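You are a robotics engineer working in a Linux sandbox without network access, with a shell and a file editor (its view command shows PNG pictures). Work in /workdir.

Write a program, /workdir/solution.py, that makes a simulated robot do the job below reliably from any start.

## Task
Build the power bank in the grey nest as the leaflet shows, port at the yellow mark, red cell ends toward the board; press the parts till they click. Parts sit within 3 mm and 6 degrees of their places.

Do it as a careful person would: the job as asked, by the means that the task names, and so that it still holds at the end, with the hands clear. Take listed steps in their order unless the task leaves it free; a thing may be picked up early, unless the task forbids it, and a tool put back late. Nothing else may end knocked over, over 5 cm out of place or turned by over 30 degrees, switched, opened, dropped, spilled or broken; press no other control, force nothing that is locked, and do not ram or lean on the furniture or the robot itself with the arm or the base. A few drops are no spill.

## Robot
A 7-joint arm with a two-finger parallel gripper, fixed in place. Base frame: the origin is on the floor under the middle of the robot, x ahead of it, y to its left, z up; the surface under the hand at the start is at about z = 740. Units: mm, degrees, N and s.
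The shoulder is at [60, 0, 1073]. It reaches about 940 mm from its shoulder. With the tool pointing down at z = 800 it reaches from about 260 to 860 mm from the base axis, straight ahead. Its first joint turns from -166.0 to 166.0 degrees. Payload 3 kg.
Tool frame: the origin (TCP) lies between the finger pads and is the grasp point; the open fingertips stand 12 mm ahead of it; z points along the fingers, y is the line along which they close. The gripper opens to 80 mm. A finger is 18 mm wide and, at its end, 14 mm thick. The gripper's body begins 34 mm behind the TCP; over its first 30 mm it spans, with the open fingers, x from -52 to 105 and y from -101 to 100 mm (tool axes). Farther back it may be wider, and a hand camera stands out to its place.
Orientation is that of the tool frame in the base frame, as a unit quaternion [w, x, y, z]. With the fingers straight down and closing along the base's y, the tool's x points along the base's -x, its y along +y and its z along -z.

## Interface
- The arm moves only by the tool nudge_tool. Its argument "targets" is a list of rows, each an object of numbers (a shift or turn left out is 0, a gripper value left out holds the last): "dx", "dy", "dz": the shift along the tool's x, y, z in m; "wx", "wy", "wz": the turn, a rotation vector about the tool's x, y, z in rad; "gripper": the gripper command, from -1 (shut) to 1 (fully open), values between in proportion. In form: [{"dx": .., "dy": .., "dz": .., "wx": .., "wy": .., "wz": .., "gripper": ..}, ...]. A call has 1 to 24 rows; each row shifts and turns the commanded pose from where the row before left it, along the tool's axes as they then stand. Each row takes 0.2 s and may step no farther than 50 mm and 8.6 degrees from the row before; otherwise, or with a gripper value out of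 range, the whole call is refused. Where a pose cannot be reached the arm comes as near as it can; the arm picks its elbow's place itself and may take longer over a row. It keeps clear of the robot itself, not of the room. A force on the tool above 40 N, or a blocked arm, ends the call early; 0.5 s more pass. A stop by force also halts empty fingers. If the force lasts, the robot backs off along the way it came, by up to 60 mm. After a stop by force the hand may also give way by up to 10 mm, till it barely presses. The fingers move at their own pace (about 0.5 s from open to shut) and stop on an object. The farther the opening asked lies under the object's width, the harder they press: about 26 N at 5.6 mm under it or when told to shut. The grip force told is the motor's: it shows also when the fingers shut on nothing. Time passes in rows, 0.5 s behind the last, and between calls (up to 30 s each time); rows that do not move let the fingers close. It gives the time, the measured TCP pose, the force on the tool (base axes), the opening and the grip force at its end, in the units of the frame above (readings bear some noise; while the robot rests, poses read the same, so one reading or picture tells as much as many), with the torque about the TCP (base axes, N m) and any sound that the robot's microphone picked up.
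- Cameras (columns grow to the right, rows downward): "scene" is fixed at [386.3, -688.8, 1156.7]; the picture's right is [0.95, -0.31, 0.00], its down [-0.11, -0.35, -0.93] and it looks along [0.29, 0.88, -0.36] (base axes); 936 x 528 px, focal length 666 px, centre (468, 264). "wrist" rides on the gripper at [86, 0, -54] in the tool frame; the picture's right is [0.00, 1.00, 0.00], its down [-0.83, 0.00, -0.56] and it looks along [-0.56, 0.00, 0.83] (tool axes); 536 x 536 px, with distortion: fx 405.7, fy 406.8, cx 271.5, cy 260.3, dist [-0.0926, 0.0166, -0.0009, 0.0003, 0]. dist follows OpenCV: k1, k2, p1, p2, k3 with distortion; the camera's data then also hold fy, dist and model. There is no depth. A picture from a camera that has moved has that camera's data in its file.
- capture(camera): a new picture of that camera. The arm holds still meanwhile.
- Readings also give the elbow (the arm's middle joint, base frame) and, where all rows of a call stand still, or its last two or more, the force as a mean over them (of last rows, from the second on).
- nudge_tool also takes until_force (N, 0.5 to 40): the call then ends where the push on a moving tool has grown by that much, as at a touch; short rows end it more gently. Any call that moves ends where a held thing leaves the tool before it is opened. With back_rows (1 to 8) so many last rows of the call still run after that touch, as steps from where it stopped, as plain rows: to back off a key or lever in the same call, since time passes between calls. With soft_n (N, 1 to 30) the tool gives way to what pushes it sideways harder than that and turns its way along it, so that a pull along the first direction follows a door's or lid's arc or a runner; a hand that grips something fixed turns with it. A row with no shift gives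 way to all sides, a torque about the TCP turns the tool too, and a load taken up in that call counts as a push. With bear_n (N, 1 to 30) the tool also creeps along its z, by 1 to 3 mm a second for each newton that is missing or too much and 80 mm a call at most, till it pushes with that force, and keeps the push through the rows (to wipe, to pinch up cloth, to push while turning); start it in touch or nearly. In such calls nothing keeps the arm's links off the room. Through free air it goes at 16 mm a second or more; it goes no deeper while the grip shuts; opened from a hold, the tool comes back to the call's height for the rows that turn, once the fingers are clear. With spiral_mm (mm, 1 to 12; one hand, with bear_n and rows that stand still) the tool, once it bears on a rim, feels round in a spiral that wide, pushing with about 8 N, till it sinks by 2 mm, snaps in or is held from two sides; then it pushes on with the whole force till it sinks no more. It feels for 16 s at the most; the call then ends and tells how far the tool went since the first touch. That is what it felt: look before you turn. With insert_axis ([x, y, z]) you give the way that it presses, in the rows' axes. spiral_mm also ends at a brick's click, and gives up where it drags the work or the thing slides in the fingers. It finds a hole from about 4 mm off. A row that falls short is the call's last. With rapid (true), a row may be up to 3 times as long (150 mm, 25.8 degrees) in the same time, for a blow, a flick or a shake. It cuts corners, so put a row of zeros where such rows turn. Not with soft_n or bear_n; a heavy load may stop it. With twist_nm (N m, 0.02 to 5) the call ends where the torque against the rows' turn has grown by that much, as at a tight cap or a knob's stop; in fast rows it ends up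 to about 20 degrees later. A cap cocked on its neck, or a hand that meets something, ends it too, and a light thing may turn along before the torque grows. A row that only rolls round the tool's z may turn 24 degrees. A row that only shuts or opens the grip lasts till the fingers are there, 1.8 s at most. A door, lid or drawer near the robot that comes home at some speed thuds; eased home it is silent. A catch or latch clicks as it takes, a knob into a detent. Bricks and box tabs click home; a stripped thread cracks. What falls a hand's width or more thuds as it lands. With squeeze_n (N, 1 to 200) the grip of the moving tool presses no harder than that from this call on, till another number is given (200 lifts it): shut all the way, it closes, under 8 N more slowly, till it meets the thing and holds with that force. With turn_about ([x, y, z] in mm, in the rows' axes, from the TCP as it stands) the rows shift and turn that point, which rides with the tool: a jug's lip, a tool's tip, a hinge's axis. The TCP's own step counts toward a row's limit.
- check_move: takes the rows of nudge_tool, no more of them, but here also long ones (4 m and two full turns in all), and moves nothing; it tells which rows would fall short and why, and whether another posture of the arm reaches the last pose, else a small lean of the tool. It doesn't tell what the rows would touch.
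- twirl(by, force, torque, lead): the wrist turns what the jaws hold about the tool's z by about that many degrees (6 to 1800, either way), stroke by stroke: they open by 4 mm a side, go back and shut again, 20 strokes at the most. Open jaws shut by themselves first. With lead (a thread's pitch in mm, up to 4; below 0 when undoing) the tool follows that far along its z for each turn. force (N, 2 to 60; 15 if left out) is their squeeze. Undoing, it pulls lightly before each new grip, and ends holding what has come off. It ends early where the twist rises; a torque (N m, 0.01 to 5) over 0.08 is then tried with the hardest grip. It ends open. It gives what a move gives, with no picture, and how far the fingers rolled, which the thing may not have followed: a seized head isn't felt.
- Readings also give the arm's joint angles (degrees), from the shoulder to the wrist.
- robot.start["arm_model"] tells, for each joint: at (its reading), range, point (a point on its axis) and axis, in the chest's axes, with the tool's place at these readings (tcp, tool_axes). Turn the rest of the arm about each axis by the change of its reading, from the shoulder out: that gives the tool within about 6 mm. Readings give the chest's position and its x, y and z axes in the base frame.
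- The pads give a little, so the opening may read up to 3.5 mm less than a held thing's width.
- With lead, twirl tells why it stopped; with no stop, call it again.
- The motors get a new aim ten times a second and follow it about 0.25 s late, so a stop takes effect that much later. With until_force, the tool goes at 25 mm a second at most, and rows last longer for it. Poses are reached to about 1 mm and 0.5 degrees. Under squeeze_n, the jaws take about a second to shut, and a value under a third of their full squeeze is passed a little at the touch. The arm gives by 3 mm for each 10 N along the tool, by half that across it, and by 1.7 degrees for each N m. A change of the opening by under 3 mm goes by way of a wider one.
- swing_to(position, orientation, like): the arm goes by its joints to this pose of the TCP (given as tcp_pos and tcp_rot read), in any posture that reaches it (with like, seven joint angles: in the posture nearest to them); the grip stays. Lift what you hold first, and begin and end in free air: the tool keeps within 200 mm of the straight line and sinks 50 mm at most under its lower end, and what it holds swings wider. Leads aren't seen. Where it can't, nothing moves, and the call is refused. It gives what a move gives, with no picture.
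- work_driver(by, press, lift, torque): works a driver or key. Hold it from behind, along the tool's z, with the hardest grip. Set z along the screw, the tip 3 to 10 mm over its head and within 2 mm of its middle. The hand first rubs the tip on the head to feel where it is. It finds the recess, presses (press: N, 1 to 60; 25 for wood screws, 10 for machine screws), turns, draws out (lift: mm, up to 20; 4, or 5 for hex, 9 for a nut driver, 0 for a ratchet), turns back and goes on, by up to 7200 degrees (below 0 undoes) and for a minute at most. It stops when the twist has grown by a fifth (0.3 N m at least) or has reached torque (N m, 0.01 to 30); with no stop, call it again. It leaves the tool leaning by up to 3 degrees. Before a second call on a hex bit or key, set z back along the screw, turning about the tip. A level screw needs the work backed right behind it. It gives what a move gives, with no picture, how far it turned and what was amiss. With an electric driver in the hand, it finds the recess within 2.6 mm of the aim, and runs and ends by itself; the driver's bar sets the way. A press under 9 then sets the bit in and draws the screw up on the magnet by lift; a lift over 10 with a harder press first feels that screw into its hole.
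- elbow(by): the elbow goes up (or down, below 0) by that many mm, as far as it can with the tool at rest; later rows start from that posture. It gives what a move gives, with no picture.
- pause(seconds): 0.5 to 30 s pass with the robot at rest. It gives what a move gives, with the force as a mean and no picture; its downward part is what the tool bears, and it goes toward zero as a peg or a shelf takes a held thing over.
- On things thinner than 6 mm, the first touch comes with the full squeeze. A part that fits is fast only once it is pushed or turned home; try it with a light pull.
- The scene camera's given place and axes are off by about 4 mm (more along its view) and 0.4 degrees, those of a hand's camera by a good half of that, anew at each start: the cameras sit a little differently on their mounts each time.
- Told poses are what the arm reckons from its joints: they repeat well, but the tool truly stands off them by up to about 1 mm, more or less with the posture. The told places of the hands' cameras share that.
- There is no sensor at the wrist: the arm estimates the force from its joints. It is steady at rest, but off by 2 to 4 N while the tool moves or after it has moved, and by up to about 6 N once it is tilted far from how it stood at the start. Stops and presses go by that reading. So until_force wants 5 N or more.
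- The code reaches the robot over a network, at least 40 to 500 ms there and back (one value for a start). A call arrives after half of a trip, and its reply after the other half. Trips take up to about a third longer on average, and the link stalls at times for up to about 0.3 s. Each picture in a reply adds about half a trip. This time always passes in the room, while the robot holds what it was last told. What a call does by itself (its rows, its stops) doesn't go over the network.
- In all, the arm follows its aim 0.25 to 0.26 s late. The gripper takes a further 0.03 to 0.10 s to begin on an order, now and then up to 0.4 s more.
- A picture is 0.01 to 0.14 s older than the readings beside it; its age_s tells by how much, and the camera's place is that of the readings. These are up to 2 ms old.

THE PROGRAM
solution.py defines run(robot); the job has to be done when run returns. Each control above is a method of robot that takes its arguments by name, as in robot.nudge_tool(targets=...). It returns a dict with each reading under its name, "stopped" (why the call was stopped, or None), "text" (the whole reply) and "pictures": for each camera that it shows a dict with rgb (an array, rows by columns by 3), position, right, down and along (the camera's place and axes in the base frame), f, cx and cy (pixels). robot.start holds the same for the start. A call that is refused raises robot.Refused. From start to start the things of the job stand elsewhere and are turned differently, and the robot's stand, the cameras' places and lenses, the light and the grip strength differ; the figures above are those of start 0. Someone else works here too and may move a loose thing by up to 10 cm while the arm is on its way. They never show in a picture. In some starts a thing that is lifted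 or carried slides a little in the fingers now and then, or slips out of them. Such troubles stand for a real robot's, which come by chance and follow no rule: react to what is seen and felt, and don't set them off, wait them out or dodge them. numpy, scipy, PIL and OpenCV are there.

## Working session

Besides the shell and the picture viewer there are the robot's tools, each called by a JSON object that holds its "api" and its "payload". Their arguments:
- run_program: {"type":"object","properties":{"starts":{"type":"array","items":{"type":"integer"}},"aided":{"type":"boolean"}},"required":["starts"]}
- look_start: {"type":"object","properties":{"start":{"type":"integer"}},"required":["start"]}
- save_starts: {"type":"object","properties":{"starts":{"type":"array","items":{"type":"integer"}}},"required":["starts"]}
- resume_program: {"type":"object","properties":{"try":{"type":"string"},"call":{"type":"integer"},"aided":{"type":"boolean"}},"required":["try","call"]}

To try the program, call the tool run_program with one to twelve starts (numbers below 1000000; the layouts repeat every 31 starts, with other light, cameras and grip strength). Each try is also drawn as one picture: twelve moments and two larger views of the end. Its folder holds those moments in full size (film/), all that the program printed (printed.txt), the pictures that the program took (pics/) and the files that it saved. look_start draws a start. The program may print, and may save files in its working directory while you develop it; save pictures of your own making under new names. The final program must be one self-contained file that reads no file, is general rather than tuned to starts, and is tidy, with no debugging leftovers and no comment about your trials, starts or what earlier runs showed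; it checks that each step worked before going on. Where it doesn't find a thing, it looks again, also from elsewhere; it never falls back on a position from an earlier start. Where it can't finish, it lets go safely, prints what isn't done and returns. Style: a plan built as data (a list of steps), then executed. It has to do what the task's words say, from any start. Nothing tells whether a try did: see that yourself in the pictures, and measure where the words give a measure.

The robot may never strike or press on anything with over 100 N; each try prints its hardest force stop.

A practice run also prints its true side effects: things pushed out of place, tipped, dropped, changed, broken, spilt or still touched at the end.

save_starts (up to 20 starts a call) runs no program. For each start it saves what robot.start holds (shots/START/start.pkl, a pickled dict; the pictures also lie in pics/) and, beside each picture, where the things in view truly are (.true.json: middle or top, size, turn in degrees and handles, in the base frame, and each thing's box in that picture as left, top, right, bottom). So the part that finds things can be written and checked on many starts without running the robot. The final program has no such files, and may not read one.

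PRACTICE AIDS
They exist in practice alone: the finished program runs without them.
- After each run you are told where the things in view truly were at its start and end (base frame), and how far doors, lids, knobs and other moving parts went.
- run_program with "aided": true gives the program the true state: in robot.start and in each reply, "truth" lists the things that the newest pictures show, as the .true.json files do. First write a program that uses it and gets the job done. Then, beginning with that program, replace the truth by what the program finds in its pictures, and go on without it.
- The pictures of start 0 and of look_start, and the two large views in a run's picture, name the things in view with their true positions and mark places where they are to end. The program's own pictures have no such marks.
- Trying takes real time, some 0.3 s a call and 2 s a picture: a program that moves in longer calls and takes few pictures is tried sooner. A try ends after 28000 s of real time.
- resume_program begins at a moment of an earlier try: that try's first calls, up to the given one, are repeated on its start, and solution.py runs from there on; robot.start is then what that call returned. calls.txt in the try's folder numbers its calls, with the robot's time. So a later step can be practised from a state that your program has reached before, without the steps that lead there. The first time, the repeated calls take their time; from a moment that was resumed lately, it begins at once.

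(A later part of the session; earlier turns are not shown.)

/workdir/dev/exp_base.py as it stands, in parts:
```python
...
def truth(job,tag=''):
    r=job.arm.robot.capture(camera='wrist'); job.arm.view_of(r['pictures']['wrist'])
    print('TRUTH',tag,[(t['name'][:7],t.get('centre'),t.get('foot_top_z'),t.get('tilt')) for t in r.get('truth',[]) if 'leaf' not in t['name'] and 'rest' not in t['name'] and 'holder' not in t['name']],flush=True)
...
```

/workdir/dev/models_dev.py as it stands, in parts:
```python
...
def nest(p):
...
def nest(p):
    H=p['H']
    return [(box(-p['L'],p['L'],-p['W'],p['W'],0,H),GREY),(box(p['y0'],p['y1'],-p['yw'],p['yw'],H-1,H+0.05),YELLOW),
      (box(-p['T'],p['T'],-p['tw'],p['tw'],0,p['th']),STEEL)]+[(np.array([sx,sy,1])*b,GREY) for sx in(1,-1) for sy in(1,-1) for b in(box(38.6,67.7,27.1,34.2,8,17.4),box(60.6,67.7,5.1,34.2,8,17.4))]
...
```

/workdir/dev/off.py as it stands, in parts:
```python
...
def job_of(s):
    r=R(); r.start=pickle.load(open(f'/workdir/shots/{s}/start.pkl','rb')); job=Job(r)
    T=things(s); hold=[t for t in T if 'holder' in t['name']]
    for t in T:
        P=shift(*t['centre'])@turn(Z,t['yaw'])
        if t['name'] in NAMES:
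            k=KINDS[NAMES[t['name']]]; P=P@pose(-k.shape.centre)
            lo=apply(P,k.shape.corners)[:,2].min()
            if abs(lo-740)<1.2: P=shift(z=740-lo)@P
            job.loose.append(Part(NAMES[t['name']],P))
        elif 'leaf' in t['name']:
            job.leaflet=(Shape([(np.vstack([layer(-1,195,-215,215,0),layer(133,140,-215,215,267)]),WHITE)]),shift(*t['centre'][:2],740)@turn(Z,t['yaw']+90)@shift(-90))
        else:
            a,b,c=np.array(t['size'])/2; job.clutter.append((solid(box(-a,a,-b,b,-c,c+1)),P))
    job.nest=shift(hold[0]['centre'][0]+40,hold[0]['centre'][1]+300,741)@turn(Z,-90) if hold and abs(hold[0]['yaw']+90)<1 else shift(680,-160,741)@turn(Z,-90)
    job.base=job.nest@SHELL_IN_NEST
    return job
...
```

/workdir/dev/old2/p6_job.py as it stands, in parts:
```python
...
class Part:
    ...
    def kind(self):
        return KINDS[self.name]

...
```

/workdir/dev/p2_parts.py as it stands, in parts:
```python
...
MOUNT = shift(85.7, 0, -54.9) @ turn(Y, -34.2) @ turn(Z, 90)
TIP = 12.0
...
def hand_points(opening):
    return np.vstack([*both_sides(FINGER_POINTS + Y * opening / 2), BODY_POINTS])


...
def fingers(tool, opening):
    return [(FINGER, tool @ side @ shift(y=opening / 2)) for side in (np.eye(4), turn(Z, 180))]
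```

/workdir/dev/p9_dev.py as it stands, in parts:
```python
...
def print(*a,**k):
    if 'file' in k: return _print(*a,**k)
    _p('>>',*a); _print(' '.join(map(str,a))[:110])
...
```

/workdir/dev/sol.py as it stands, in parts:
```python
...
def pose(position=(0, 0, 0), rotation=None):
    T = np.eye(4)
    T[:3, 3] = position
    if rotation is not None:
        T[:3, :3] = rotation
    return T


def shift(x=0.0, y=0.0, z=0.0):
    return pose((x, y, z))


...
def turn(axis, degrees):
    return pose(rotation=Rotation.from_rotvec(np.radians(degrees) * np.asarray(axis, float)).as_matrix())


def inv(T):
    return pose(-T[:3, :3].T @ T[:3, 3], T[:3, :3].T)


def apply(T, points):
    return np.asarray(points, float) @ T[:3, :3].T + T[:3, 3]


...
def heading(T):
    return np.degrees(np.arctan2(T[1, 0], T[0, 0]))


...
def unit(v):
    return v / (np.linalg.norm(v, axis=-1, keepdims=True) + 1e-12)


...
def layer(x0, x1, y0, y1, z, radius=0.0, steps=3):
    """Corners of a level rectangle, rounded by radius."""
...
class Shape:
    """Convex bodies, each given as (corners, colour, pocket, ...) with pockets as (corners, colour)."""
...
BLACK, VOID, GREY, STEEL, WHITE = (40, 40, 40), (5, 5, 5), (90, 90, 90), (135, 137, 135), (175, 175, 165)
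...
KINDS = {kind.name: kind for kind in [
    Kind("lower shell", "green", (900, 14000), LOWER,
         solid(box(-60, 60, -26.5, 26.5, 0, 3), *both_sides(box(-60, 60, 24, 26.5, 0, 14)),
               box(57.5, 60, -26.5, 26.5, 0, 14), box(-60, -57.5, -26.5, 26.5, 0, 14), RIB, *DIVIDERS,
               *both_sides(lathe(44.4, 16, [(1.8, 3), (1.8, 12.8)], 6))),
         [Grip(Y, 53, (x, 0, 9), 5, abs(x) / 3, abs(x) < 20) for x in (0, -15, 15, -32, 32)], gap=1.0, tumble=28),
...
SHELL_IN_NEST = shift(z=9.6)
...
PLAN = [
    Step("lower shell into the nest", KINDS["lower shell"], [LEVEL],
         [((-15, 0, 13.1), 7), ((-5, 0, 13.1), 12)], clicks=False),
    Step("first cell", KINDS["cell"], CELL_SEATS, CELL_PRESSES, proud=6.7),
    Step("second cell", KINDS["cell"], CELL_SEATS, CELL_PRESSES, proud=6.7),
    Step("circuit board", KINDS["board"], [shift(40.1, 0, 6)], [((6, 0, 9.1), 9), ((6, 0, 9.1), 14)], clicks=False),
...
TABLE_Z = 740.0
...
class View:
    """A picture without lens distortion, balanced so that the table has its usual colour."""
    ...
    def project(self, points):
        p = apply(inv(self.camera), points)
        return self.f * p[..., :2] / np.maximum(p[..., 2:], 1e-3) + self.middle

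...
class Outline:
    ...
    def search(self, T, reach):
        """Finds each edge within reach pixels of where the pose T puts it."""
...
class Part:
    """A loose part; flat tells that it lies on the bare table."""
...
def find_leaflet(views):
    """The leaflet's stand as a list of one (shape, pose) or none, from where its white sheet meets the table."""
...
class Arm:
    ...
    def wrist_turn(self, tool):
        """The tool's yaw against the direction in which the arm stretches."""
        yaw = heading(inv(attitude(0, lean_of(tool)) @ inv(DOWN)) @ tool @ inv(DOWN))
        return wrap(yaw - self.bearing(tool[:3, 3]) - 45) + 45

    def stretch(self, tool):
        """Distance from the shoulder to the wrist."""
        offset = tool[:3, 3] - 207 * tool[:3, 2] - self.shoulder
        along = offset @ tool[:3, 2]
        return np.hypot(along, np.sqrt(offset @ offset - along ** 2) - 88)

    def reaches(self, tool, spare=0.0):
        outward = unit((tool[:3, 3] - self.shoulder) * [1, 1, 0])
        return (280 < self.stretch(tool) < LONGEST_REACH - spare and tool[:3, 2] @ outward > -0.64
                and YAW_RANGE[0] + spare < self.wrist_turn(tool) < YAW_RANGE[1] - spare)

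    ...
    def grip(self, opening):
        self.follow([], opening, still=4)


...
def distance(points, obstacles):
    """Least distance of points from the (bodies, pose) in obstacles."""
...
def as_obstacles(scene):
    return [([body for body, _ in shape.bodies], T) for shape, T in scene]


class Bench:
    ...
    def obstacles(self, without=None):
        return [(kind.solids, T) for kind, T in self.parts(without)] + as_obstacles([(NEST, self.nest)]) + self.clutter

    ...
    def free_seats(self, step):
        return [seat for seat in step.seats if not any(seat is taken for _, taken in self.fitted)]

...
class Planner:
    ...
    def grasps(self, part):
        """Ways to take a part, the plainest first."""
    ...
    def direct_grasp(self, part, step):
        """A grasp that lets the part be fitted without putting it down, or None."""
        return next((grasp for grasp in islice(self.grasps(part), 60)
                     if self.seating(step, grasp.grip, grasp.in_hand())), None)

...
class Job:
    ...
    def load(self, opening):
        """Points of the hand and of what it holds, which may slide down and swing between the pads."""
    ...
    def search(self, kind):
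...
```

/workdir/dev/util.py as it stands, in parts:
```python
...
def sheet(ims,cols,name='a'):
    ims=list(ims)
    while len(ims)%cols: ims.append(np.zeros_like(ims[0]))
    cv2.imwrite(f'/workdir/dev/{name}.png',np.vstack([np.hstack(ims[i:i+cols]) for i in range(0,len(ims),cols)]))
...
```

View /workdir/runs/023_start25/film.png

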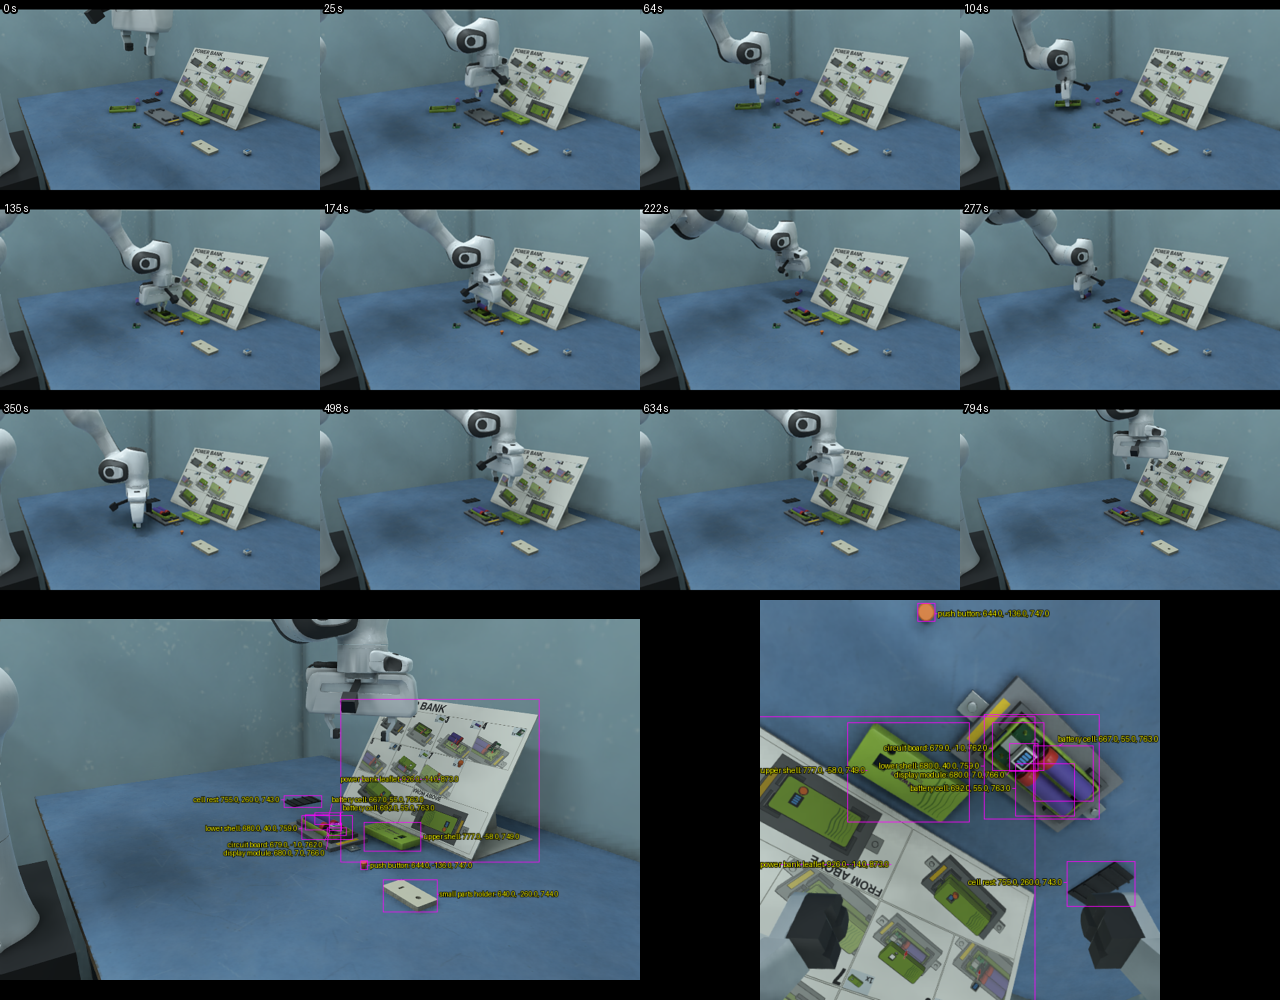

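```bash
cd /workdir; ls shots | sort -n | tr '\n' ' '; ls shots/25 shots/25/pics; cat shots/25/pics/*scene*.true.json | head -c 2500; echo; grep -h "^CAL" runs/023_start25/log.txt runs/023_start30/log.txt; sed -n 284,300p runs/023_start30/log.txt | cut -c1-200
```

```text
0 1 2 3 4 5 6 7 8 9 10 11 12 13 14 15 16 17 18 19 20 21 22 23 24 25 26 27 28 29 30 shots/25:
pics
start.pkl

shots/25/pics:
000_scene.json
000_scene.png
000_scene.true.json
000_wrist.json
000_wrist.png
000_wrist.true.json
{"time_s": 0.0, "things": [{"name": "lower shell", "centre": [570.0, 211.0, 749.0], "size": [120.0, 53.0, 18.0], "yaw": -26.0, "tilt": 0, "foot_top_z": [740.0, 758.0], "box": [319, 280, 398, 303]}, {"name": "circuit board", "centre": [541.0, 19.0, 746.0], "size": [31.0, 44.0, 12.0], "yaw": -30.0, "tilt": 0, "foot_top_z": [740.0, 752.0], "box": [388, 332, 412, 348]}, {"name": "battery cell", "centre": [676.0, 262.0, 750.0], "size": [70.0, 21.0, 21.0], "yaw": 64.0, "tilt": 0, "foot_top_z": [740.0, 761.0], "box": [396, 258, 410, 282]}, {"name": "battery cell", "centre": [856.0, 343.0, 750.0], "size": [70.0, 21.0, 21.0], "yaw": -144.0, "tilt": 0, "foot_top_z": [740.0, 761.0], "box": [453, 233, 476, 252]}, {"name": "display module", "centre": [725.0, -361.0, 747.0], "size": [16.0, 20.0, 14.0], "yaw": -93.0, "tilt": 0, "foot_top_z": [740.0, 754.0], "box": [711, 408, 736, 426]}, {"name": "upper shell", "centre": [777.0, -58.0, 749.0], "size": [120.0, 53.0, 18.0], "yaw": -89.0, "tilt": 0, "foot_top_z": [740.0, 758.0], "box": [532, 297, 615, 339]}, {"name": "push button", "centre": [644.0, -136.0, 747.0], "size": [13.0, 13.0, 14.0], "yaw": 61.0, "tilt": 0, "foot_top_z": [740.0, 754.0], "box": [527, 353, 537, 366]}, {"name": "small parts holder", "centre": [640.0, -260.0, 744.0], "size": [84.0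, 44.0, 9.0], "yaw": -90.0, "tilt": 0, "foot_top_z": [740.0, 749.0], "box": [560, 381, 639, 428]}]}
CAL [679.65, 39.93, 742.23] yaw -89.94 tilt 0.1 [-0.61 -2.32  4.46  0.02 -0.01  0.11] 0.76
CAL [679.39, 189.44, 740.63] yaw -90.09 tilt 0.1 [ 0.88 -0.29  2.62 -0.32  0.19 -0.03] 0.79
INSPECT display [884. -47. 747.] ([884.6, -46.8, 747.1], '[884.66, -46.74, 740.07] yaw 13.60 tilt 0.3', True) truth [('display', [885.0, -46.0, 747.0], -166.0, 0)]
  t358.6 travel n30 at [867.9, -57.7, 805.8] err [0.5, -0.2, -0.2, -0.2, 0.1, -0.0] F [-0.9, -0.2, 2.5] op 26.9  J [-36, 69, 40, 80, -9, 12, -207]
  PIC 54 dbias [-0.06  0.52  0.6 ]
    fit measure display pic 54 q 0.95 d [0.3, 0.73, -0.46, -0.08, 0.02, 0.15] -> [884.96, -46.02, 739.61] yaw 13.75 tilt 0.2
>> display module: the display cannot be reached
  t368.3 travel n31 at [812.6, -42.8, 916.0] err [-0.5, -0.1, -0.7, -0.2, 0.0, -0.1] F [1.2, -0.5, -0.7] op 80.0  J [7, 48, -15, 70, 12, 63, -6]
  PIC 55 dbias [0.05 0.13 0.01]
  t375.8 travel n25 at [865.4, -41.0, 811.5] err [0.4, 0.6, 0.1, 0.3, 0.2, -0.2] F [-1.6, -0.1, 2.2] op 80.0  J [-11, 61, 12, 67, -20, 39, -159]
  PIC 56 dbias [-0.29 -0.19 -0.03]
  t383.4 travel n25 at [875.7, -46.1, 814.3] err [-0.6, -0.3, 0.0, -0.4, -0.2, -0.0] F [-1.5, -0.3, 0.9] op 80.0  J [6, 65, -16, 58, 19, 46, -7]
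  PIC 57 dbias [ 0.29 -0.27 -0.25]
    locate display pics [56, 57] mid [884.0, -46.0, 751.0] n 120 flat True q 0.85 merit 85 [884.5, -46.5, 747.1] [884.55, -46.48, 740.08] yaw 13.62 tilt 0.2
    locate display pics [56, 57] mid [884.0, -46.0, 751.0] n 373 flat False q 0.89 merit 87 [884.6, -46.4, 747.1] [884.65, -46.38, 740.06] yaw -166.26 tilt 0.8
INSPECT display [885. -46. 750.] ([884.5, -46.5, 747.1], '[884.55, -46.48, 740.08] yaw 13.62 tilt 0.2', True) truth [('display', [885.0, -46.0, 747.0], -166.0, 0)]
  t397.8 travel n30 at [866.3, -56.7, 804.9] err [0.6, 0.5, -0.1, -0.0, -0.2, 0.1] F [-0.8, -0.3, 1.8] op 26.7  J [-43, 76, 48, 81, -33, 8, -193]
  PIC 58 dbias [-0.27  0.1   0.24]
    fit measure display pic 58 q 0.91 d [0.62, 0.36, -0.14, -0.11, -0.02, 0.06] -> [885.18, -46.13, 739.94] yaw 13.68 tilt 0.2
```

View /workdir/runs/023_start30/film.png

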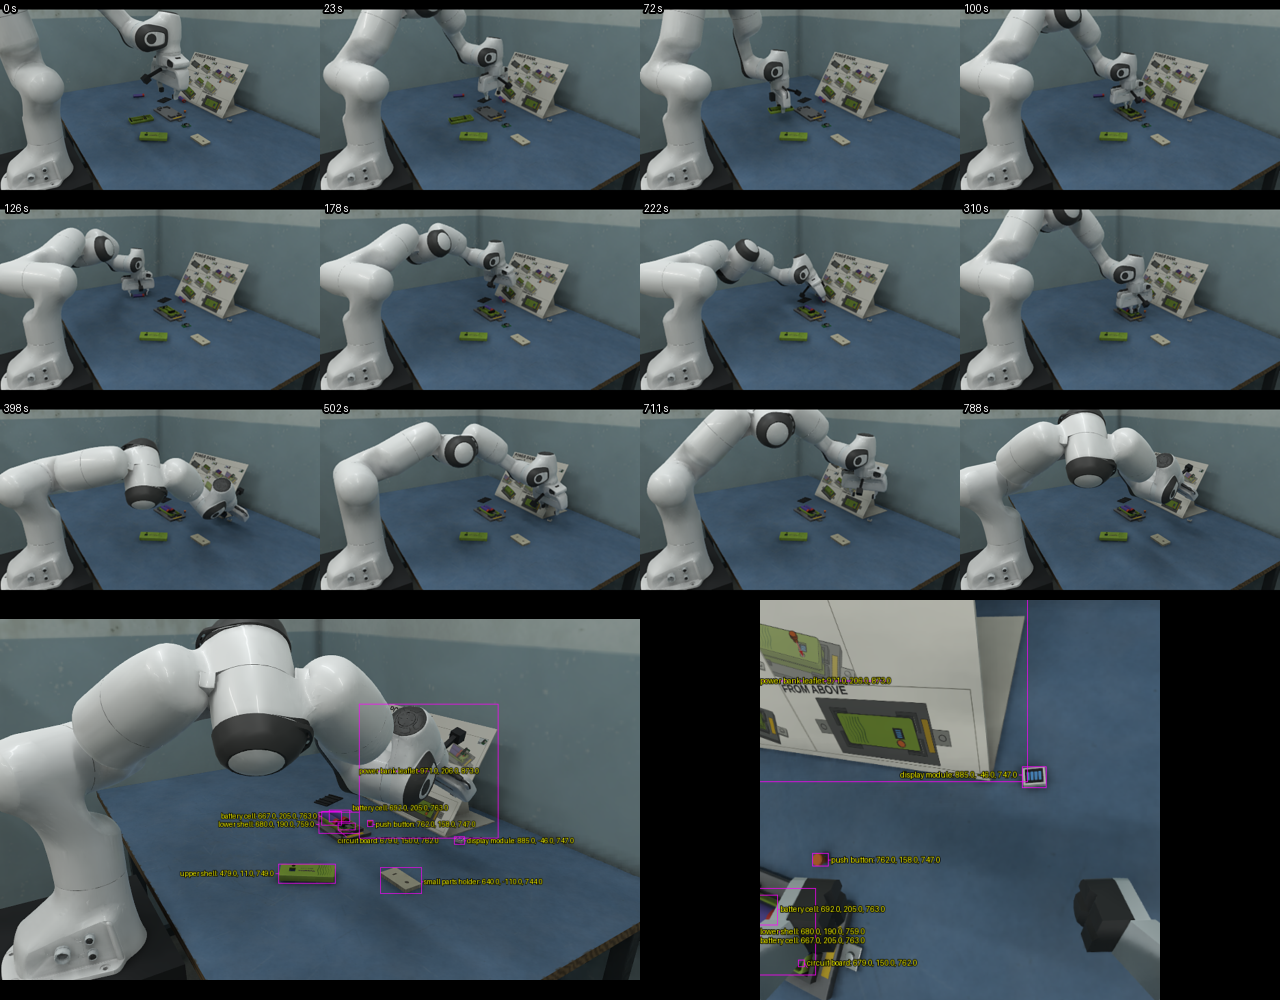

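```bash
cd /workdir/dev; cat > lay.py <<'E'
import glob,re,pickle,sys
import sol
from sol import *
class R: pass
def P(s):
    m=re.search(r'\[([-\d., ]+)\] yaw ([-\d.]+)',s); p=eval('['+m[1]+']'); return p,float(m[2])
def layouts():
    out={}
    for d in sorted(glob.glob('/workdir/runs/0[2-9][0-9]_*')):
        s=int(d.split('start')[1])%31
        try: t=open(d+'/log.txt').read()
        except OSError: continue
        if 'SURVEY' in t and d.split('/')[-1]>='021': out[s]=t
        elif 'SURVEY' in t: out.setdefault(s,t)
    return out
def job(s,t):
    r=R(); r.start=pickle.load(open(f'/workdir/shots/{s}/start.pkl','rb')); j=Job(r); b=j.bench
    p,y=P(re.search(r'^CAL.*',t,re.M)[0]); b.home=b.nest=shift(p[0],p[1],741)@turn(Z,y); b.base=b.nest@SHELL_IN_NEST
    for l in t[t.index('SURVEY'):].split('\n')[1:]:
        l=l.strip()
        if l.startswith('leaflet'):
            p,y=P(l); a=[eval(x) for x in re.findall(r'array\((\[.*?\])\)',l)]; left,right=a[0][1],a[1][1]
            b.leaflet=[(Shape([(np.vstack([layer(-1, 195, left, right, 0), layer(133, 140, left, right, 267)]), WHITE)]), shift(*p)@turn(Z,y))]
            break
        k=KINDS[l[:l.index(' [')]]; p,y=P(l); b.loose.append(Part(k,shift(p[0],p[1],740.2)@turn(Z,y)@k.rests[0]))
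    return j
E
cat > x.py <<'E'
from lay import *
import time
L=layouts()
for s in sorted(L):
    j=job(s,L[s]); b=j.bench; line=[]
    for step in PLAN:
        c=[p for p in b.loose if p.kind is step.kind]
        if not c: line.append('?'); b.fitted.append((step.kind,b.free_seats(step)[0])); continue
        p=min(c,key=lambda p:np.linalg.norm(p.centre-j.arm.shoulder)); t=time.time()
        n=len(list(islice(j.planner.grasps(p),40))); d=j.planner.direct_grasp(p,step)
        line.append(f"{p.kind.name[:3]}:{n}{'' if d else '*'}({time.time()-t:.1f})")
        b.loose.remove(p); b.fitted.append((step.kind,b.free_seats(step)[0]))
    print(s,*line)
E
export OMP_NUM_THREADS=1 OPENBLAS_NUM_THREADS=1; python3 x.py
```

```text
0 low:40(0.1) cel:40(0.2) cel:40*(0.5) boa:40(0.2) dis:40(0.1) upp:40(0.1) but:40(0.1)
2 low:40(0.1) cel:40(0.1) cel:40*(0.5) boa:40(0.1) dis:40(0.1) upp:40(0.1) but:40(0.1)
3 low:40(0.1) cel:40(0.2) cel:40(0.2) boa:40(0.2) dis:40(0.1) upp:40(0.1) but:40(0.1)
4 low:40(0.1) cel:40(0.2) cel:40(0.3) boa:40(0.1) dis:40(0.1) upp:40(0.1) but:40(0.1)
5 low:40(0.1) cel:40(0.2) cel:40(0.4) boa:40(0.1) dis:40(0.3) upp:40(0.1) but:40(0.1)
6 low:40(0.1) cel:40(0.1) cel:40(0.3) boa:40(0.2) dis:40(0.1) upp:40(0.2) but:40(0.1)
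7 low:40(0.1) cel:40(0.2) cel:39(0.3) boa:40(0.2) dis:40(0.1) upp:40(0.1) but:40(0.1)
8 low:40(0.1) cel:40(0.2) cel:40(0.2) boa:40(0.2) dis:40(0.2) upp:40(0.1) but:40(0.1)
10 low:40(0.1) cel:40(0.2) cel:40(0.2) boa:40(0.2) dis:40(0.1) upp:40(0.1) but:40(0.1)
11 low:40(0.1) cel:40(0.2) cel:40(0.2) boa:40(0.2) dis:40(0.1) upp:40(0.1) but:40(0.4)
12 low:40(0.1) cel:40(0.4) cel:40(0.2) boa:40(0.2) dis:40(0.1) upp:40(0.1) but:40(0.5)
13 low:40(0.1) cel:40(0.2) cel:40(0.2) boa:17(0.4) dis:40(0.1) upp:40(0.2) but:40(0.1)
14 low:40(0.1) cel:40(0.2) cel:40(0.2) boa:40(0.1) dis:40(0.1) upp:40(0.1) but:40(0.1)
15 low:40(0.1) cel:40(0.2) cel:40(0.2) boa:40(0.2) dis:40*(0.6) upp:40(0.1) but:40(0.2)
17 low:40(0.1) cel:40(0.5) cel:40(0.2) boa:40(0.2) dis:40(0.1) upp:40(0.1) but:40(0.2)
19 low:40(0.1) cel:40(0.2) cel:40(0.3) boa:40(0.2) dis:40(0.1) upp:40(0.1) but:40(0.1)
20 low:40(0.1) cel:40(0.2) cel:36(0.6) boa:40(0.2) dis:40(0.1) upp:40(0.1) but:40(0.6)
21 low:40(0.1) cel:40(0.2) cel:40(0.3) boa:40(0.2) dis:40(0.1) upp:40(0.1) but:40(0.1)
22 low:40(0.1) cel:40(0.2) cel:40(0.2) boa:40(0.2) dis:40(0.2) upp:4(1.2) but:40(0.1)
23 low:40(0.1) cel:40(0.2) cel:40(0.2) boa:40(0.2) dis:40(0.1) upp:40(0.1) but:40(0.1)
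24 low:40(0.1) cel:40(0.2) cel:40(0.2) boa:40(0.2) dis:40(0.1) upp:40(0.1) but:40(0.2)
25 low:40(0.1) cel:40(0.2) cel:40*(0.5) boa:40(0.2) dis:40(0.1) upp:0*(5.8) but:40(0.1)
26 low:40(0.1) cel:40(0.2) cel:40(0.2) boa:40(0.1) dis:40*(2.1) upp:40(0.1) but:40(0.1)
27 low:40(0.1) cel:40(0.2) cel:40(0.2) boa:40(0.2) dis:40(0.1) upp:40(0.1) but:40(0.2)
28 low:40(0.1) cel:40(0.2) cel:40(0.2) boa:40(0.2) dis:40(0.1) upp:40(0.1) but:40(0.1)
29 low:40(0.1) cel:40(0.2) cel:40*(0.4) boa:40(0.2) dis:40(0.1) upp:40(0.1) but:40(0.2)
30 low:40(0.1) cel:40(0.2) cel:40(0.2) boa:40(0.2) dis:3*(0.8) upp:40(0.1) but:40(0.2)
```

```bash
cd /workdir/dev; cat > x.py <<'E'
from lay import *
L=layouts()
def why(s,name,gi=0,rolls=(0,4,-4,8,-8)):
    j=job(s,L[s]); b=j.bench; part=[p for p in b.loose if p.kind.name==name][0]; kind=part.kind; grip=kind.grips[gi]
    others=b.obstacles(part)
    point, axis = apply(part.pose, grip.point), part.pose[:3, :3] @ grip.axis
    for across in (axis,-axis):
        down = unit(across * across[2] - Z)
        level = pose(point, np.c_[np.cross(across, down), across, down])
        print('across',across.round(2),'turn',round(j.arm.wrist_turn(level)))
        for roll in rolls:
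          for pitch in range(-56,57,8):
            aimed = level @ turn(X, roll) @ turn(Y, pitch) @ shift(z=grip.bite - TIP)
            if j.arm.stretch(aimed)>730: continue
            hand = apply(aimed, hand_points(grip.width+7)); lift = max(0, TABLE_Z + 1 - hand[:, 2].min()); low=hand_points(grip.width+7)[hand[:,2].argmin()]; hand=hand+lift*Z
            print(f'  r{roll} p{pitch} reach {j.arm.reaches(aimed,6)} st {j.arm.stretch(aimed):.0f} turn {j.arm.wrist_turn(aimed):.0f} lift {lift:.1f}/{8*abs(np.sin(np.radians(pitch))):.1f} low {low.round()} oth {distance(hand,others):.1f} self {distance(hand,[(kind.solids,part.pose)]):.1f} leaf {distance(hand,as_obstacles(b.leaflet)):.1f}')
why(30,'display',0,(0,8,-8))
E
python3 x.py
```

```text
across [-0.2   0.98  0.  ] turn 15
  r0 p-56 reach True st 653 turn 15 lift 38.7/6.6 low [113.  14. -70.] oth inf self inf leaf 16.4
  r0 p-48 reach True st 652 turn 15 lift 24.3/5.9 low [ 96.  14. -45.] oth inf self 13.3 leaf 10.1
  r0 p-40 reach True st 656 turn 15 lift 9.5/5.1 low [ 96.  14. -45.] oth inf self 3.5 leaf 4.0
  r0 p-32 reach True st 664 turn 15 lift 0.0/4.2 low [ 9. 28. 12.] oth inf self 3.5 leaf 3.9
  r0 p-24 reach True st 678 turn 15 lift 0.0/3.3 low [ 9. 28. 12.] oth inf self 3.5 leaf 3.8
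  r0 p-16 reach True st 697 turn 15 lift 0.0/2.2 low [ 9. 28. 12.] oth inf self 3.5 leaf 3.8
  r0 p-8 reach False st 719 turn 15 lift 0.0/1.1 low [ 9. 28. 12.] oth inf self 3.5 leaf 1.0
  r8 p-56 reach True st 654 turn 19 lift 40.1/6.6 low [113.  14. -70.] oth inf self inf leaf 16.1
  r8 p-48 reach True st 652 turn 18 lift 26.0/5.9 low [ 96.  14. -45.] oth inf self 12.0 leaf 9.4
  r8 p-40 reach True st 654 turn 18 lift 11.2/5.1 low [ 96.  14. -45.] oth inf self 2.4 leaf 3.7
  r8 p-32 reach True st 661 turn 17 lift 0.1/4.2 low [ 9. 28. 12.] oth inf self 2.6 leaf 3.6
  r8 p-24 reach True st 674 turn 16 lift 0.0/3.3 low [ 9. 28. 12.] oth inf self 2.6 leaf 3.4
  r8 p-16 reach True st 691 turn 16 lift 0.0/2.2 low [ 9. 28. 12.] oth inf self 2.8 leaf 3.0
  r8 p-8 reach False st 713 turn 15 lift 0.0/1.1 low [ 9. 28. 12.] oth inf self 2.8 leaf -1.4
  r-8 p-56 reach True st 652 turn 11 lift 40.1/6.6 low [113. -14. -70.] oth inf self inf leaf 17.8
  r-8 p-48 reach True st 653 turn 11 lift 26.0/5.9 low [ 96. -14. -45.] oth inf self 12.0 leaf 12.1
  r-8 p-40 reach True st 659 turn 12 lift 11.2/5.1 low [ 96. -14. -45.] oth inf self 2.4 leaf 5.6
  r-8 p-32 reach True st 669 turn 13 lift 0.1/4.2 low [  9. -28.  12.] oth inf self 2.6 leaf 4.6
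  r-8 p-24 reach True st 684 turn 13 lift 0.0/3.3 low [  9. -28.  12.] oth inf self 2.6 leaf 4.3
  r-8 p-16 reach True st 703 turn 14 lift 0.0/2.2 low [  9. -28.  12.] oth inf self 2.8 leaf 4.1
  r-8 p-8 reach False st 727 turn 14 lift 0.0/1.1 low [  9. -28.  12.] oth inf self 2.8 leaf 1.1
across [ 0.2  -0.98 -0.  ] turn 195
  r0 p8 reach False st 719 turn 195 lift 0.0/1.1 low [-9. 28. 12.] oth inf self 3.5 leaf -0.3
  r0 p16 reach False st 697 turn 195 lift 0.0/2.2 low [-9. 28. 12.] oth inf self 3.5 leaf 2.5
  r0 p24 reach False st 678 turn 195 lift 0.0/3.3 low [-9. 28. 12.] oth inf self 3.5 leaf 3.8
  r0 p32 reach False st 664 turn 195 lift 0.0/4.2 low [-9. 28. 12.] oth inf self 3.5 leaf 3.9
  r0 p40 reach False st 656 turn 195 lift 0.0/5.1 low [-9. 28. 12.] oth inf self 3.5 leaf 4.0
  r0 p48 reach False st 652 turn 195 lift 0.0/5.9 low [-9. 28. 12.] oth inf self 3.5 leaf 4.1
  r0 p56 reach False st 653 turn 195 lift 0.0/6.6 low [-9. 28. 12.] oth inf self 3.5 leaf 4.3
  r8 p8 reach False st 727 turn 194 lift 0.0/1.1 low [-9. 28. 12.] oth inf self 2.8 leaf 3.9
  r8 p16 reach False st 703 turn 194 lift 0.0/2.2 low [-9. 28. 12.] oth inf self 2.8 leaf 4.1
  r8 p24 reach False st 684 turn 193 lift 0.0/3.3 low [-9. 28. 12.] oth inf self 2.6 leaf 4.3
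  r8 p32 reach False st 669 turn 193 lift 0.1/4.2 low [-9. 28. 12.] oth inf self 2.6 leaf 4.6
  r8 p40 reach False st 659 turn 192 lift 1.0/5.1 low [-9. 28. 12.] oth inf self 2.6 leaf 4.8
  r8 p48 reach True st 653 turn 191 lift 1.7/5.9 low [-9. 28. 12.] oth inf self 2.5 leaf 5.1
  r8 p56 reach True st 652 turn 191 lift 2.9/6.6 low [-52.  50. -56.] oth inf self 2.4 leaf 5.4
  r-8 p8 reach False st 713 turn 195 lift 0.0/1.1 low [ -9. -28.  12.] oth inf self 2.8 leaf -13.2
  r-8 p16 reach False st 691 turn 196 lift 0.0/2.2 low [ -9. -28.  12.] oth inf self 2.8 leaf -12.1
  r-8 p24 reach False st 674 turn 196 lift 0.0/3.3 low [ -9. -28.  12.] oth inf self 2.6 leaf -8.4
  r-8 p32 reach False st 661 turn 197 lift 0.1/4.2 low [ -9. -28.  12.] oth inf self 2.6 leaf 0.6
  r-8 p40 reach False st 654 turn 198 lift 1.0/5.1 low [ -9. -28.  12.] oth inf self 2.6 leaf 3.7
  r-8 p48 reach False st 652 turn 198 lift 1.7/5.9 low [ -9. -28.  12.] oth inf self 2.5 leaf 3.6
  r-8 p56 reach False st 654 turn 199 lift 2.9/6.6 low [-52. -50. -56.] oth inf self 2.4 leaf 3.7
```

```bash
cd /workdir/dev; cat > x.py <<'E'
from lay import *
import os
L=layouts()
for d in sorted(glob.glob('/workdir/runs/02[1-3]_*')):
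    t=open(d+'/log.txt').read(); s=int(d.split('start')[1])%31
    TR,_=pickle.load(open(d+'/truth.pkl','rb'))
    lf=[x for n,tr in TR for x in tr if 'leaf' in x['name']]
    if not lf: continue
    x=lf[0]; j=job(s,t); sh,T=j.bench.leaflet[0]
    c=apply(inv(T),x['centre'])
    print(s,x['size'],x['yaw'],x.get('tilt'),x['foot_top_z'],'est yaw',round(heading(T)-90,1),'centre in est',c.round(1),'ends',np.round([sh.low[1]-c[1],sh.high[1]-c[1]],1), 'moved',np.round(np.array(lf[-1]['centre'])-x['centre']))
E
python3 x.py
```

```text
10 [420.0, 193.0, 265.0] -83.0 0 [740.0, 1005.0] est yaw -82.7 centre in est [ 88.7  10.4 133. ] ends [-217.3  213.3] moved [0. 0. 0.]
11 [420.0, 193.0, 265.0] -95.0 0 [740.0, 1005.0] est yaw -95.0 centre in est [ 88.5  -3.  133. ] ends [-209.3  220.9] moved [0. 0. 0.]
12 [420.0, 193.0, 265.0] -92.0 0 [740.0, 1005.0] est yaw -91.6 centre in est [ 96.2  -2.  133. ] ends [-218.6  217.5] moved [0. 0. 0.]
3 [420.0, 193.0, 265.0] -82.0 0 [740.0, 1005.0] est yaw -82.3 centre in est [ 84.4   2.8 133. ] ends [-214.   216.9] moved [0. 0. 0.]
5 [420.0, 193.0, 265.0] -92.0 0 [740.0, 1005.0] est yaw -91.9 centre in est [ 90.9   9.  133. ] ends [-214.4  217.3] moved [0. 0. 0.]
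8 [420.0, 193.0, 265.0] -92.0 0 [740.0, 1005.0] est yaw -92.3 centre in est [ 90.3   1.8 133. ] ends [-213.5  218.1] moved [0. 0. 0.]
11 [420.0, 193.0, 265.0] -95.0 0 [740.0, 1005.0] est yaw -95.0 centre in est [ 88.6  -2.7 133. ] ends [-209.4  221.4] moved [0. 0. 0.]
13 [420.0, 193.0, 265.0] -95.0 0 [740.0, 1005.0] est yaw -94.7 centre in est [ 91.4   2.4 133. ] ends [-216.4  217.3] moved [0. 0. 0.]
14 [420.0, 193.0, 265.0] -90.0 0 [740.0, 1005.0] est yaw -89.8 centre in est [8.95e+01 1.00e-01 1.33e+02] ends [-209.6  221.6] moved [0. 0. 0.]
15 [420.0, 193.0, 265.0] -88.0 0 [740.0, 1005.0] est yaw -88.5 centre in est [ 92.4   7.8 133. ] ends [-216.2  218.9] moved [0. 0. 0.]
17 [420.0, 193.0, 265.0] -90.0 0 [740.0, 1005.0] est yaw -89.4 centre in est [ 94.3   9.2 133. ] ends [-214.5  220.1] moved [0. 0. 0.]
19 [420.0, 193.0, 265.0] -89.0 0 [740.0, 1005.0] est yaw -89.1 centre in est [ 93.1  12.4 133. ] ends [-219.8  216.1] moved [0. 0. 0.]
20 [420.0, 193.0, 265.0] -85.0 0 [740.0, 1005.0] est yaw -85.6 centre in est [ 93.8   2.7 133. ] ends [-225.5  214. ] moved [0. 0. 0.]
21 [420.0, 193.0, 265.0] -91.0 0 [740.0, 1005.0] est yaw -91.4 centre in est [ 94.9  -2.9 133. ] ends [-221.3  215.6] moved [0. 0. 0.]
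22 [420.0, 193.0, 265.0] -95.0 0 [740.0, 1005.0] est yaw -95.2 centre in est [ 89.2  -2.2 133. ] ends [-210.  220.] moved [0. 0. 0.]
23 [420.0, 193.0, 265.0] -90.0 0 [740.0, 1005.0] est yaw -90.4 centre in est [ 8.54e+01 -1.00e-01  1.33e+02] ends [-212.   218.6] moved [0. 0. 0.]
24 [420.0, 193.0, 265.0] -94.0 0 [740.0, 1005.0] est yaw -93.6 centre in est [ 93.2   1.4 133. ] ends [-214.8  219.5] moved [0. 0. 0.]
25 [420.0, 193.0, 265.0] -90.0 0 [740.0, 1005.0] est yaw -89.6 centre in est [ 83.3   3.2 133. ] ends [-216.5  218.1] moved [0. 0. 0.]
26 [420.0, 193.0, 265.0] -90.0 0 [740.0, 1005.0] est yaw -89.9 centre in est [ 88.    0.2 133. ] ends [-212.1  218.6] moved [0. 0. 0.]
27 [420.0, 193.0, 265.0] -92.0 0 [740.0, 1005.0] est yaw -92.4 centre in est [ 90.1 -16.5 133. ] ends [-218.9  214.6] moved [0. 0. 0.]
28 [420.0, 193.0, 265.0] -85.0 0 [740.0, 1005.0] est yaw -85.4 centre in est [ 8.85e+01 -1.00e-01  1.33e+02] ends [-214.7  217.6] moved [0. 0. 0.]
29 [420.0, 193.0, 265.0] -90.0 0 [740.0, 1005.0] est yaw -90.2 centre in est [ 89.3  24.6 133. ] ends [-230.5  214.6] moved [0. 0. 0.]
30 [420.0, 193.0, 265.0] -90.0 0 [740.0, 1005.0] est yaw -89.9 centre in est [ 92.7  40.3 133. ] ends [-219.3  214.2] moved [0. 0. 0.]
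```

```bash
cd /workdir/dev; cat > x.py <<'E'
from lay import *
from util import load
for d in sorted(glob.glob('/workdir/runs/02[1-3]_*')):
    r=d.split('/')[-1]; t=open(d+'/log.txt').read(); s=int(d.split('start')[1])%31
    TR,_=load(r,'truth.pkl'); Pi,_=load(r,'dev.pkl')
    lf=[x for n,tr in TR for x in tr if 'leaf' in x['name']]; x=lf[0]
    n=len(re.findall('PIC ',t[:t.index('CAL')])); err=Pi[-1][2]
    V=[]
    for p,op,_ in Pi[1:n]:
        v=View(p); v.camera=v.told@err; v.hand=fingers(v.told@inv(MOUNT),op); V.append(v)
    out=[]
    for vs in (V[:4],V):
        sh,T=find_leaflet(vs)[0]; c=apply(inv(T),x['centre']); out.append(f"yaw {heading(T)-90-x['yaw']:.1f} c {c[0]:.1f} ends {sh.low[1]-c[1]:.0f} {sh.high[1]-c[1]:.0f}")
    print(s,n,*out,'nestz',re.search(r'^CAL \[.*?, .*?, (.*?)\]',t,re.M)[1],sep=' | ')
E
export OMP_NUM_THREADS=1 OPENBLAS_NUM_THREADS=1; python3 x.py
```

```text
10 | 10 | yaw 0.5 c 88.9 ends -214 217 | yaw 0.5 c 89.0 ends -215 218 | nestz | 740.65
11 | 10 | yaw -0.1 c 89.0 ends -212 219 | yaw -0.1 c 89.2 ends -214 217 | nestz | 741.18
12 | 10 | yaw 0.3 c 91.6 ends -217 217 | yaw 0.4 c 91.4 ends -218 213 | nestz | 740.98
3 | 10 | yaw -0.2 c 88.7 ends -216 216 | yaw -10.1 c 321.7 ends -453 8 | nestz | 741.02
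5 | 10 | yaw 0.4 c 92.2 ends -213 220 | yaw 0.3 c 92.3 ends -213 221 | nestz | 740.28
8 | 10 | yaw -0.2 c 90.0 ends -214 218 | yaw -0.2 c 90.0 ends -215 219 | nestz | 741.18
11 | 10 | yaw -0.1 c 89.1 ends -212 219 | yaw -0.1 c 89.3 ends -213 217 | nestz | 741.03
13 | 10 | yaw 0.5 c 88.4 ends -214 218 | yaw 0.5 c 89.0 ends -217 217 | nestz | 741.63
14 | 10 | yaw -0.1 c 90.3 ends -215 217 | yaw 0.0 c 90.2 ends -218 215 | nestz | 740.44
15 | 10 | yaw -0.5 c 88.3 ends -215 218 | yaw -4.1 c 339.9 ends -420 42 | nestz | 741.27
17 | 10 | yaw 0.4 c 92.8 ends -216 218 | yaw 0.3 c 93.0 ends -217 216 | nestz | 739.9
19 | 10 | yaw 0.1 c 90.5 ends -216 219 | yaw 0.1 c 90.3 ends -214 216 | nestz | 740.69
20 | 10 | yaw -0.3 c 89.5 ends -220 214 | yaw -1.7 c 84.6 ends -223 213 | nestz | 740.93
21 | 10 | yaw -0.4 c 87.9 ends -218 216 | yaw -0.5 c 88.3 ends -220 213 | nestz | 740.91
22 | 10 | yaw -0.3 c 89.5 ends -212 218 | yaw -0.2 c 89.6 ends -216 217 | nestz | 741.48
23 | 10 | yaw -0.5 c 90.1 ends -217 216 | yaw -0.6 c 89.7 ends -214 216 | nestz | 739.81
24 | 10 | yaw 0.2 c 89.8 ends -215 217 | yaw 0.3 c 89.6 ends -214 219 | nestz | 740.57
25 | 10 | yaw 0.3 c 89.6 ends -219 218 | yaw 0.5 c 89.9 ends -221 217 | nestz | 742.23
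26 | 10 | yaw 0.0 c 91.9 ends -215 217 | yaw 0.0 c 92.1 ends -218 216 | nestz | 740.56
27 | 10 | yaw -0.2 c 88.4 ends -217 216 | yaw -0.3 c 88.4 ends -214 217 | nestz | 740.57
28 | 10 | yaw -0.4 c 90.8 ends -217 216 | yaw -0.4 c 90.7 ends -219 213 | nestz | 740.72
29 | 10 | yaw -0.0 c 86.9 ends -226 218 | yaw -0.0 c 86.9 ends -221 221 | nestz | 741.59
30 | 10 | yaw 0.2 c 90.7 ends -215 217 | yaw -2.1 c 338.2 ends -393 54 | nestz | 740.63
```

```bash
cd /workdir/dev; cat > x.py <<'E'
from lay import *
from util import load,sheet
r='023_start30'; Pi,_=load(r,'dev.pkl'); err=Pi[-1][2]
def V(n):
    p,op,_=Pi[n]; v=View(p); v.camera=v.told@err; v.hand=fingers(v.told@inv(MOUNT),op); return v
sh,T=find_leaflet([V(n) for n in range(1,5)])[0]
c=apply(inv(T),[971,206,873]); 
ims=[]
for n in (1,2,52,53,55,56,57,len(Pi)-1):
    v=V(n); im=(255*np.clip(v.image/200,0,1)**0.7).astype(np.uint8)[:,:,::-1].copy()
    y=c[1]-210
    for a,b,col in [((-1,y,0),(133,y,267),(0,0,255)),((-1,y,0),(-1,y+420,0),(0,0,255)),((-1,y,0),(187,y,0),(0,255,255))]:
        for p in v.project(apply(T,np.linspace(a,b,40))): cv2.circle(im,tuple(np.clip(np.round(p),-9999,9999).astype(int).tolist()),1,col,-1)
    cv2.putText(im,str(n),(5,15),0,.5,(255,255,255)); ims.append(im)
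sheet(ims,3)
E
python3 x.py
```

```text
(no output)
```

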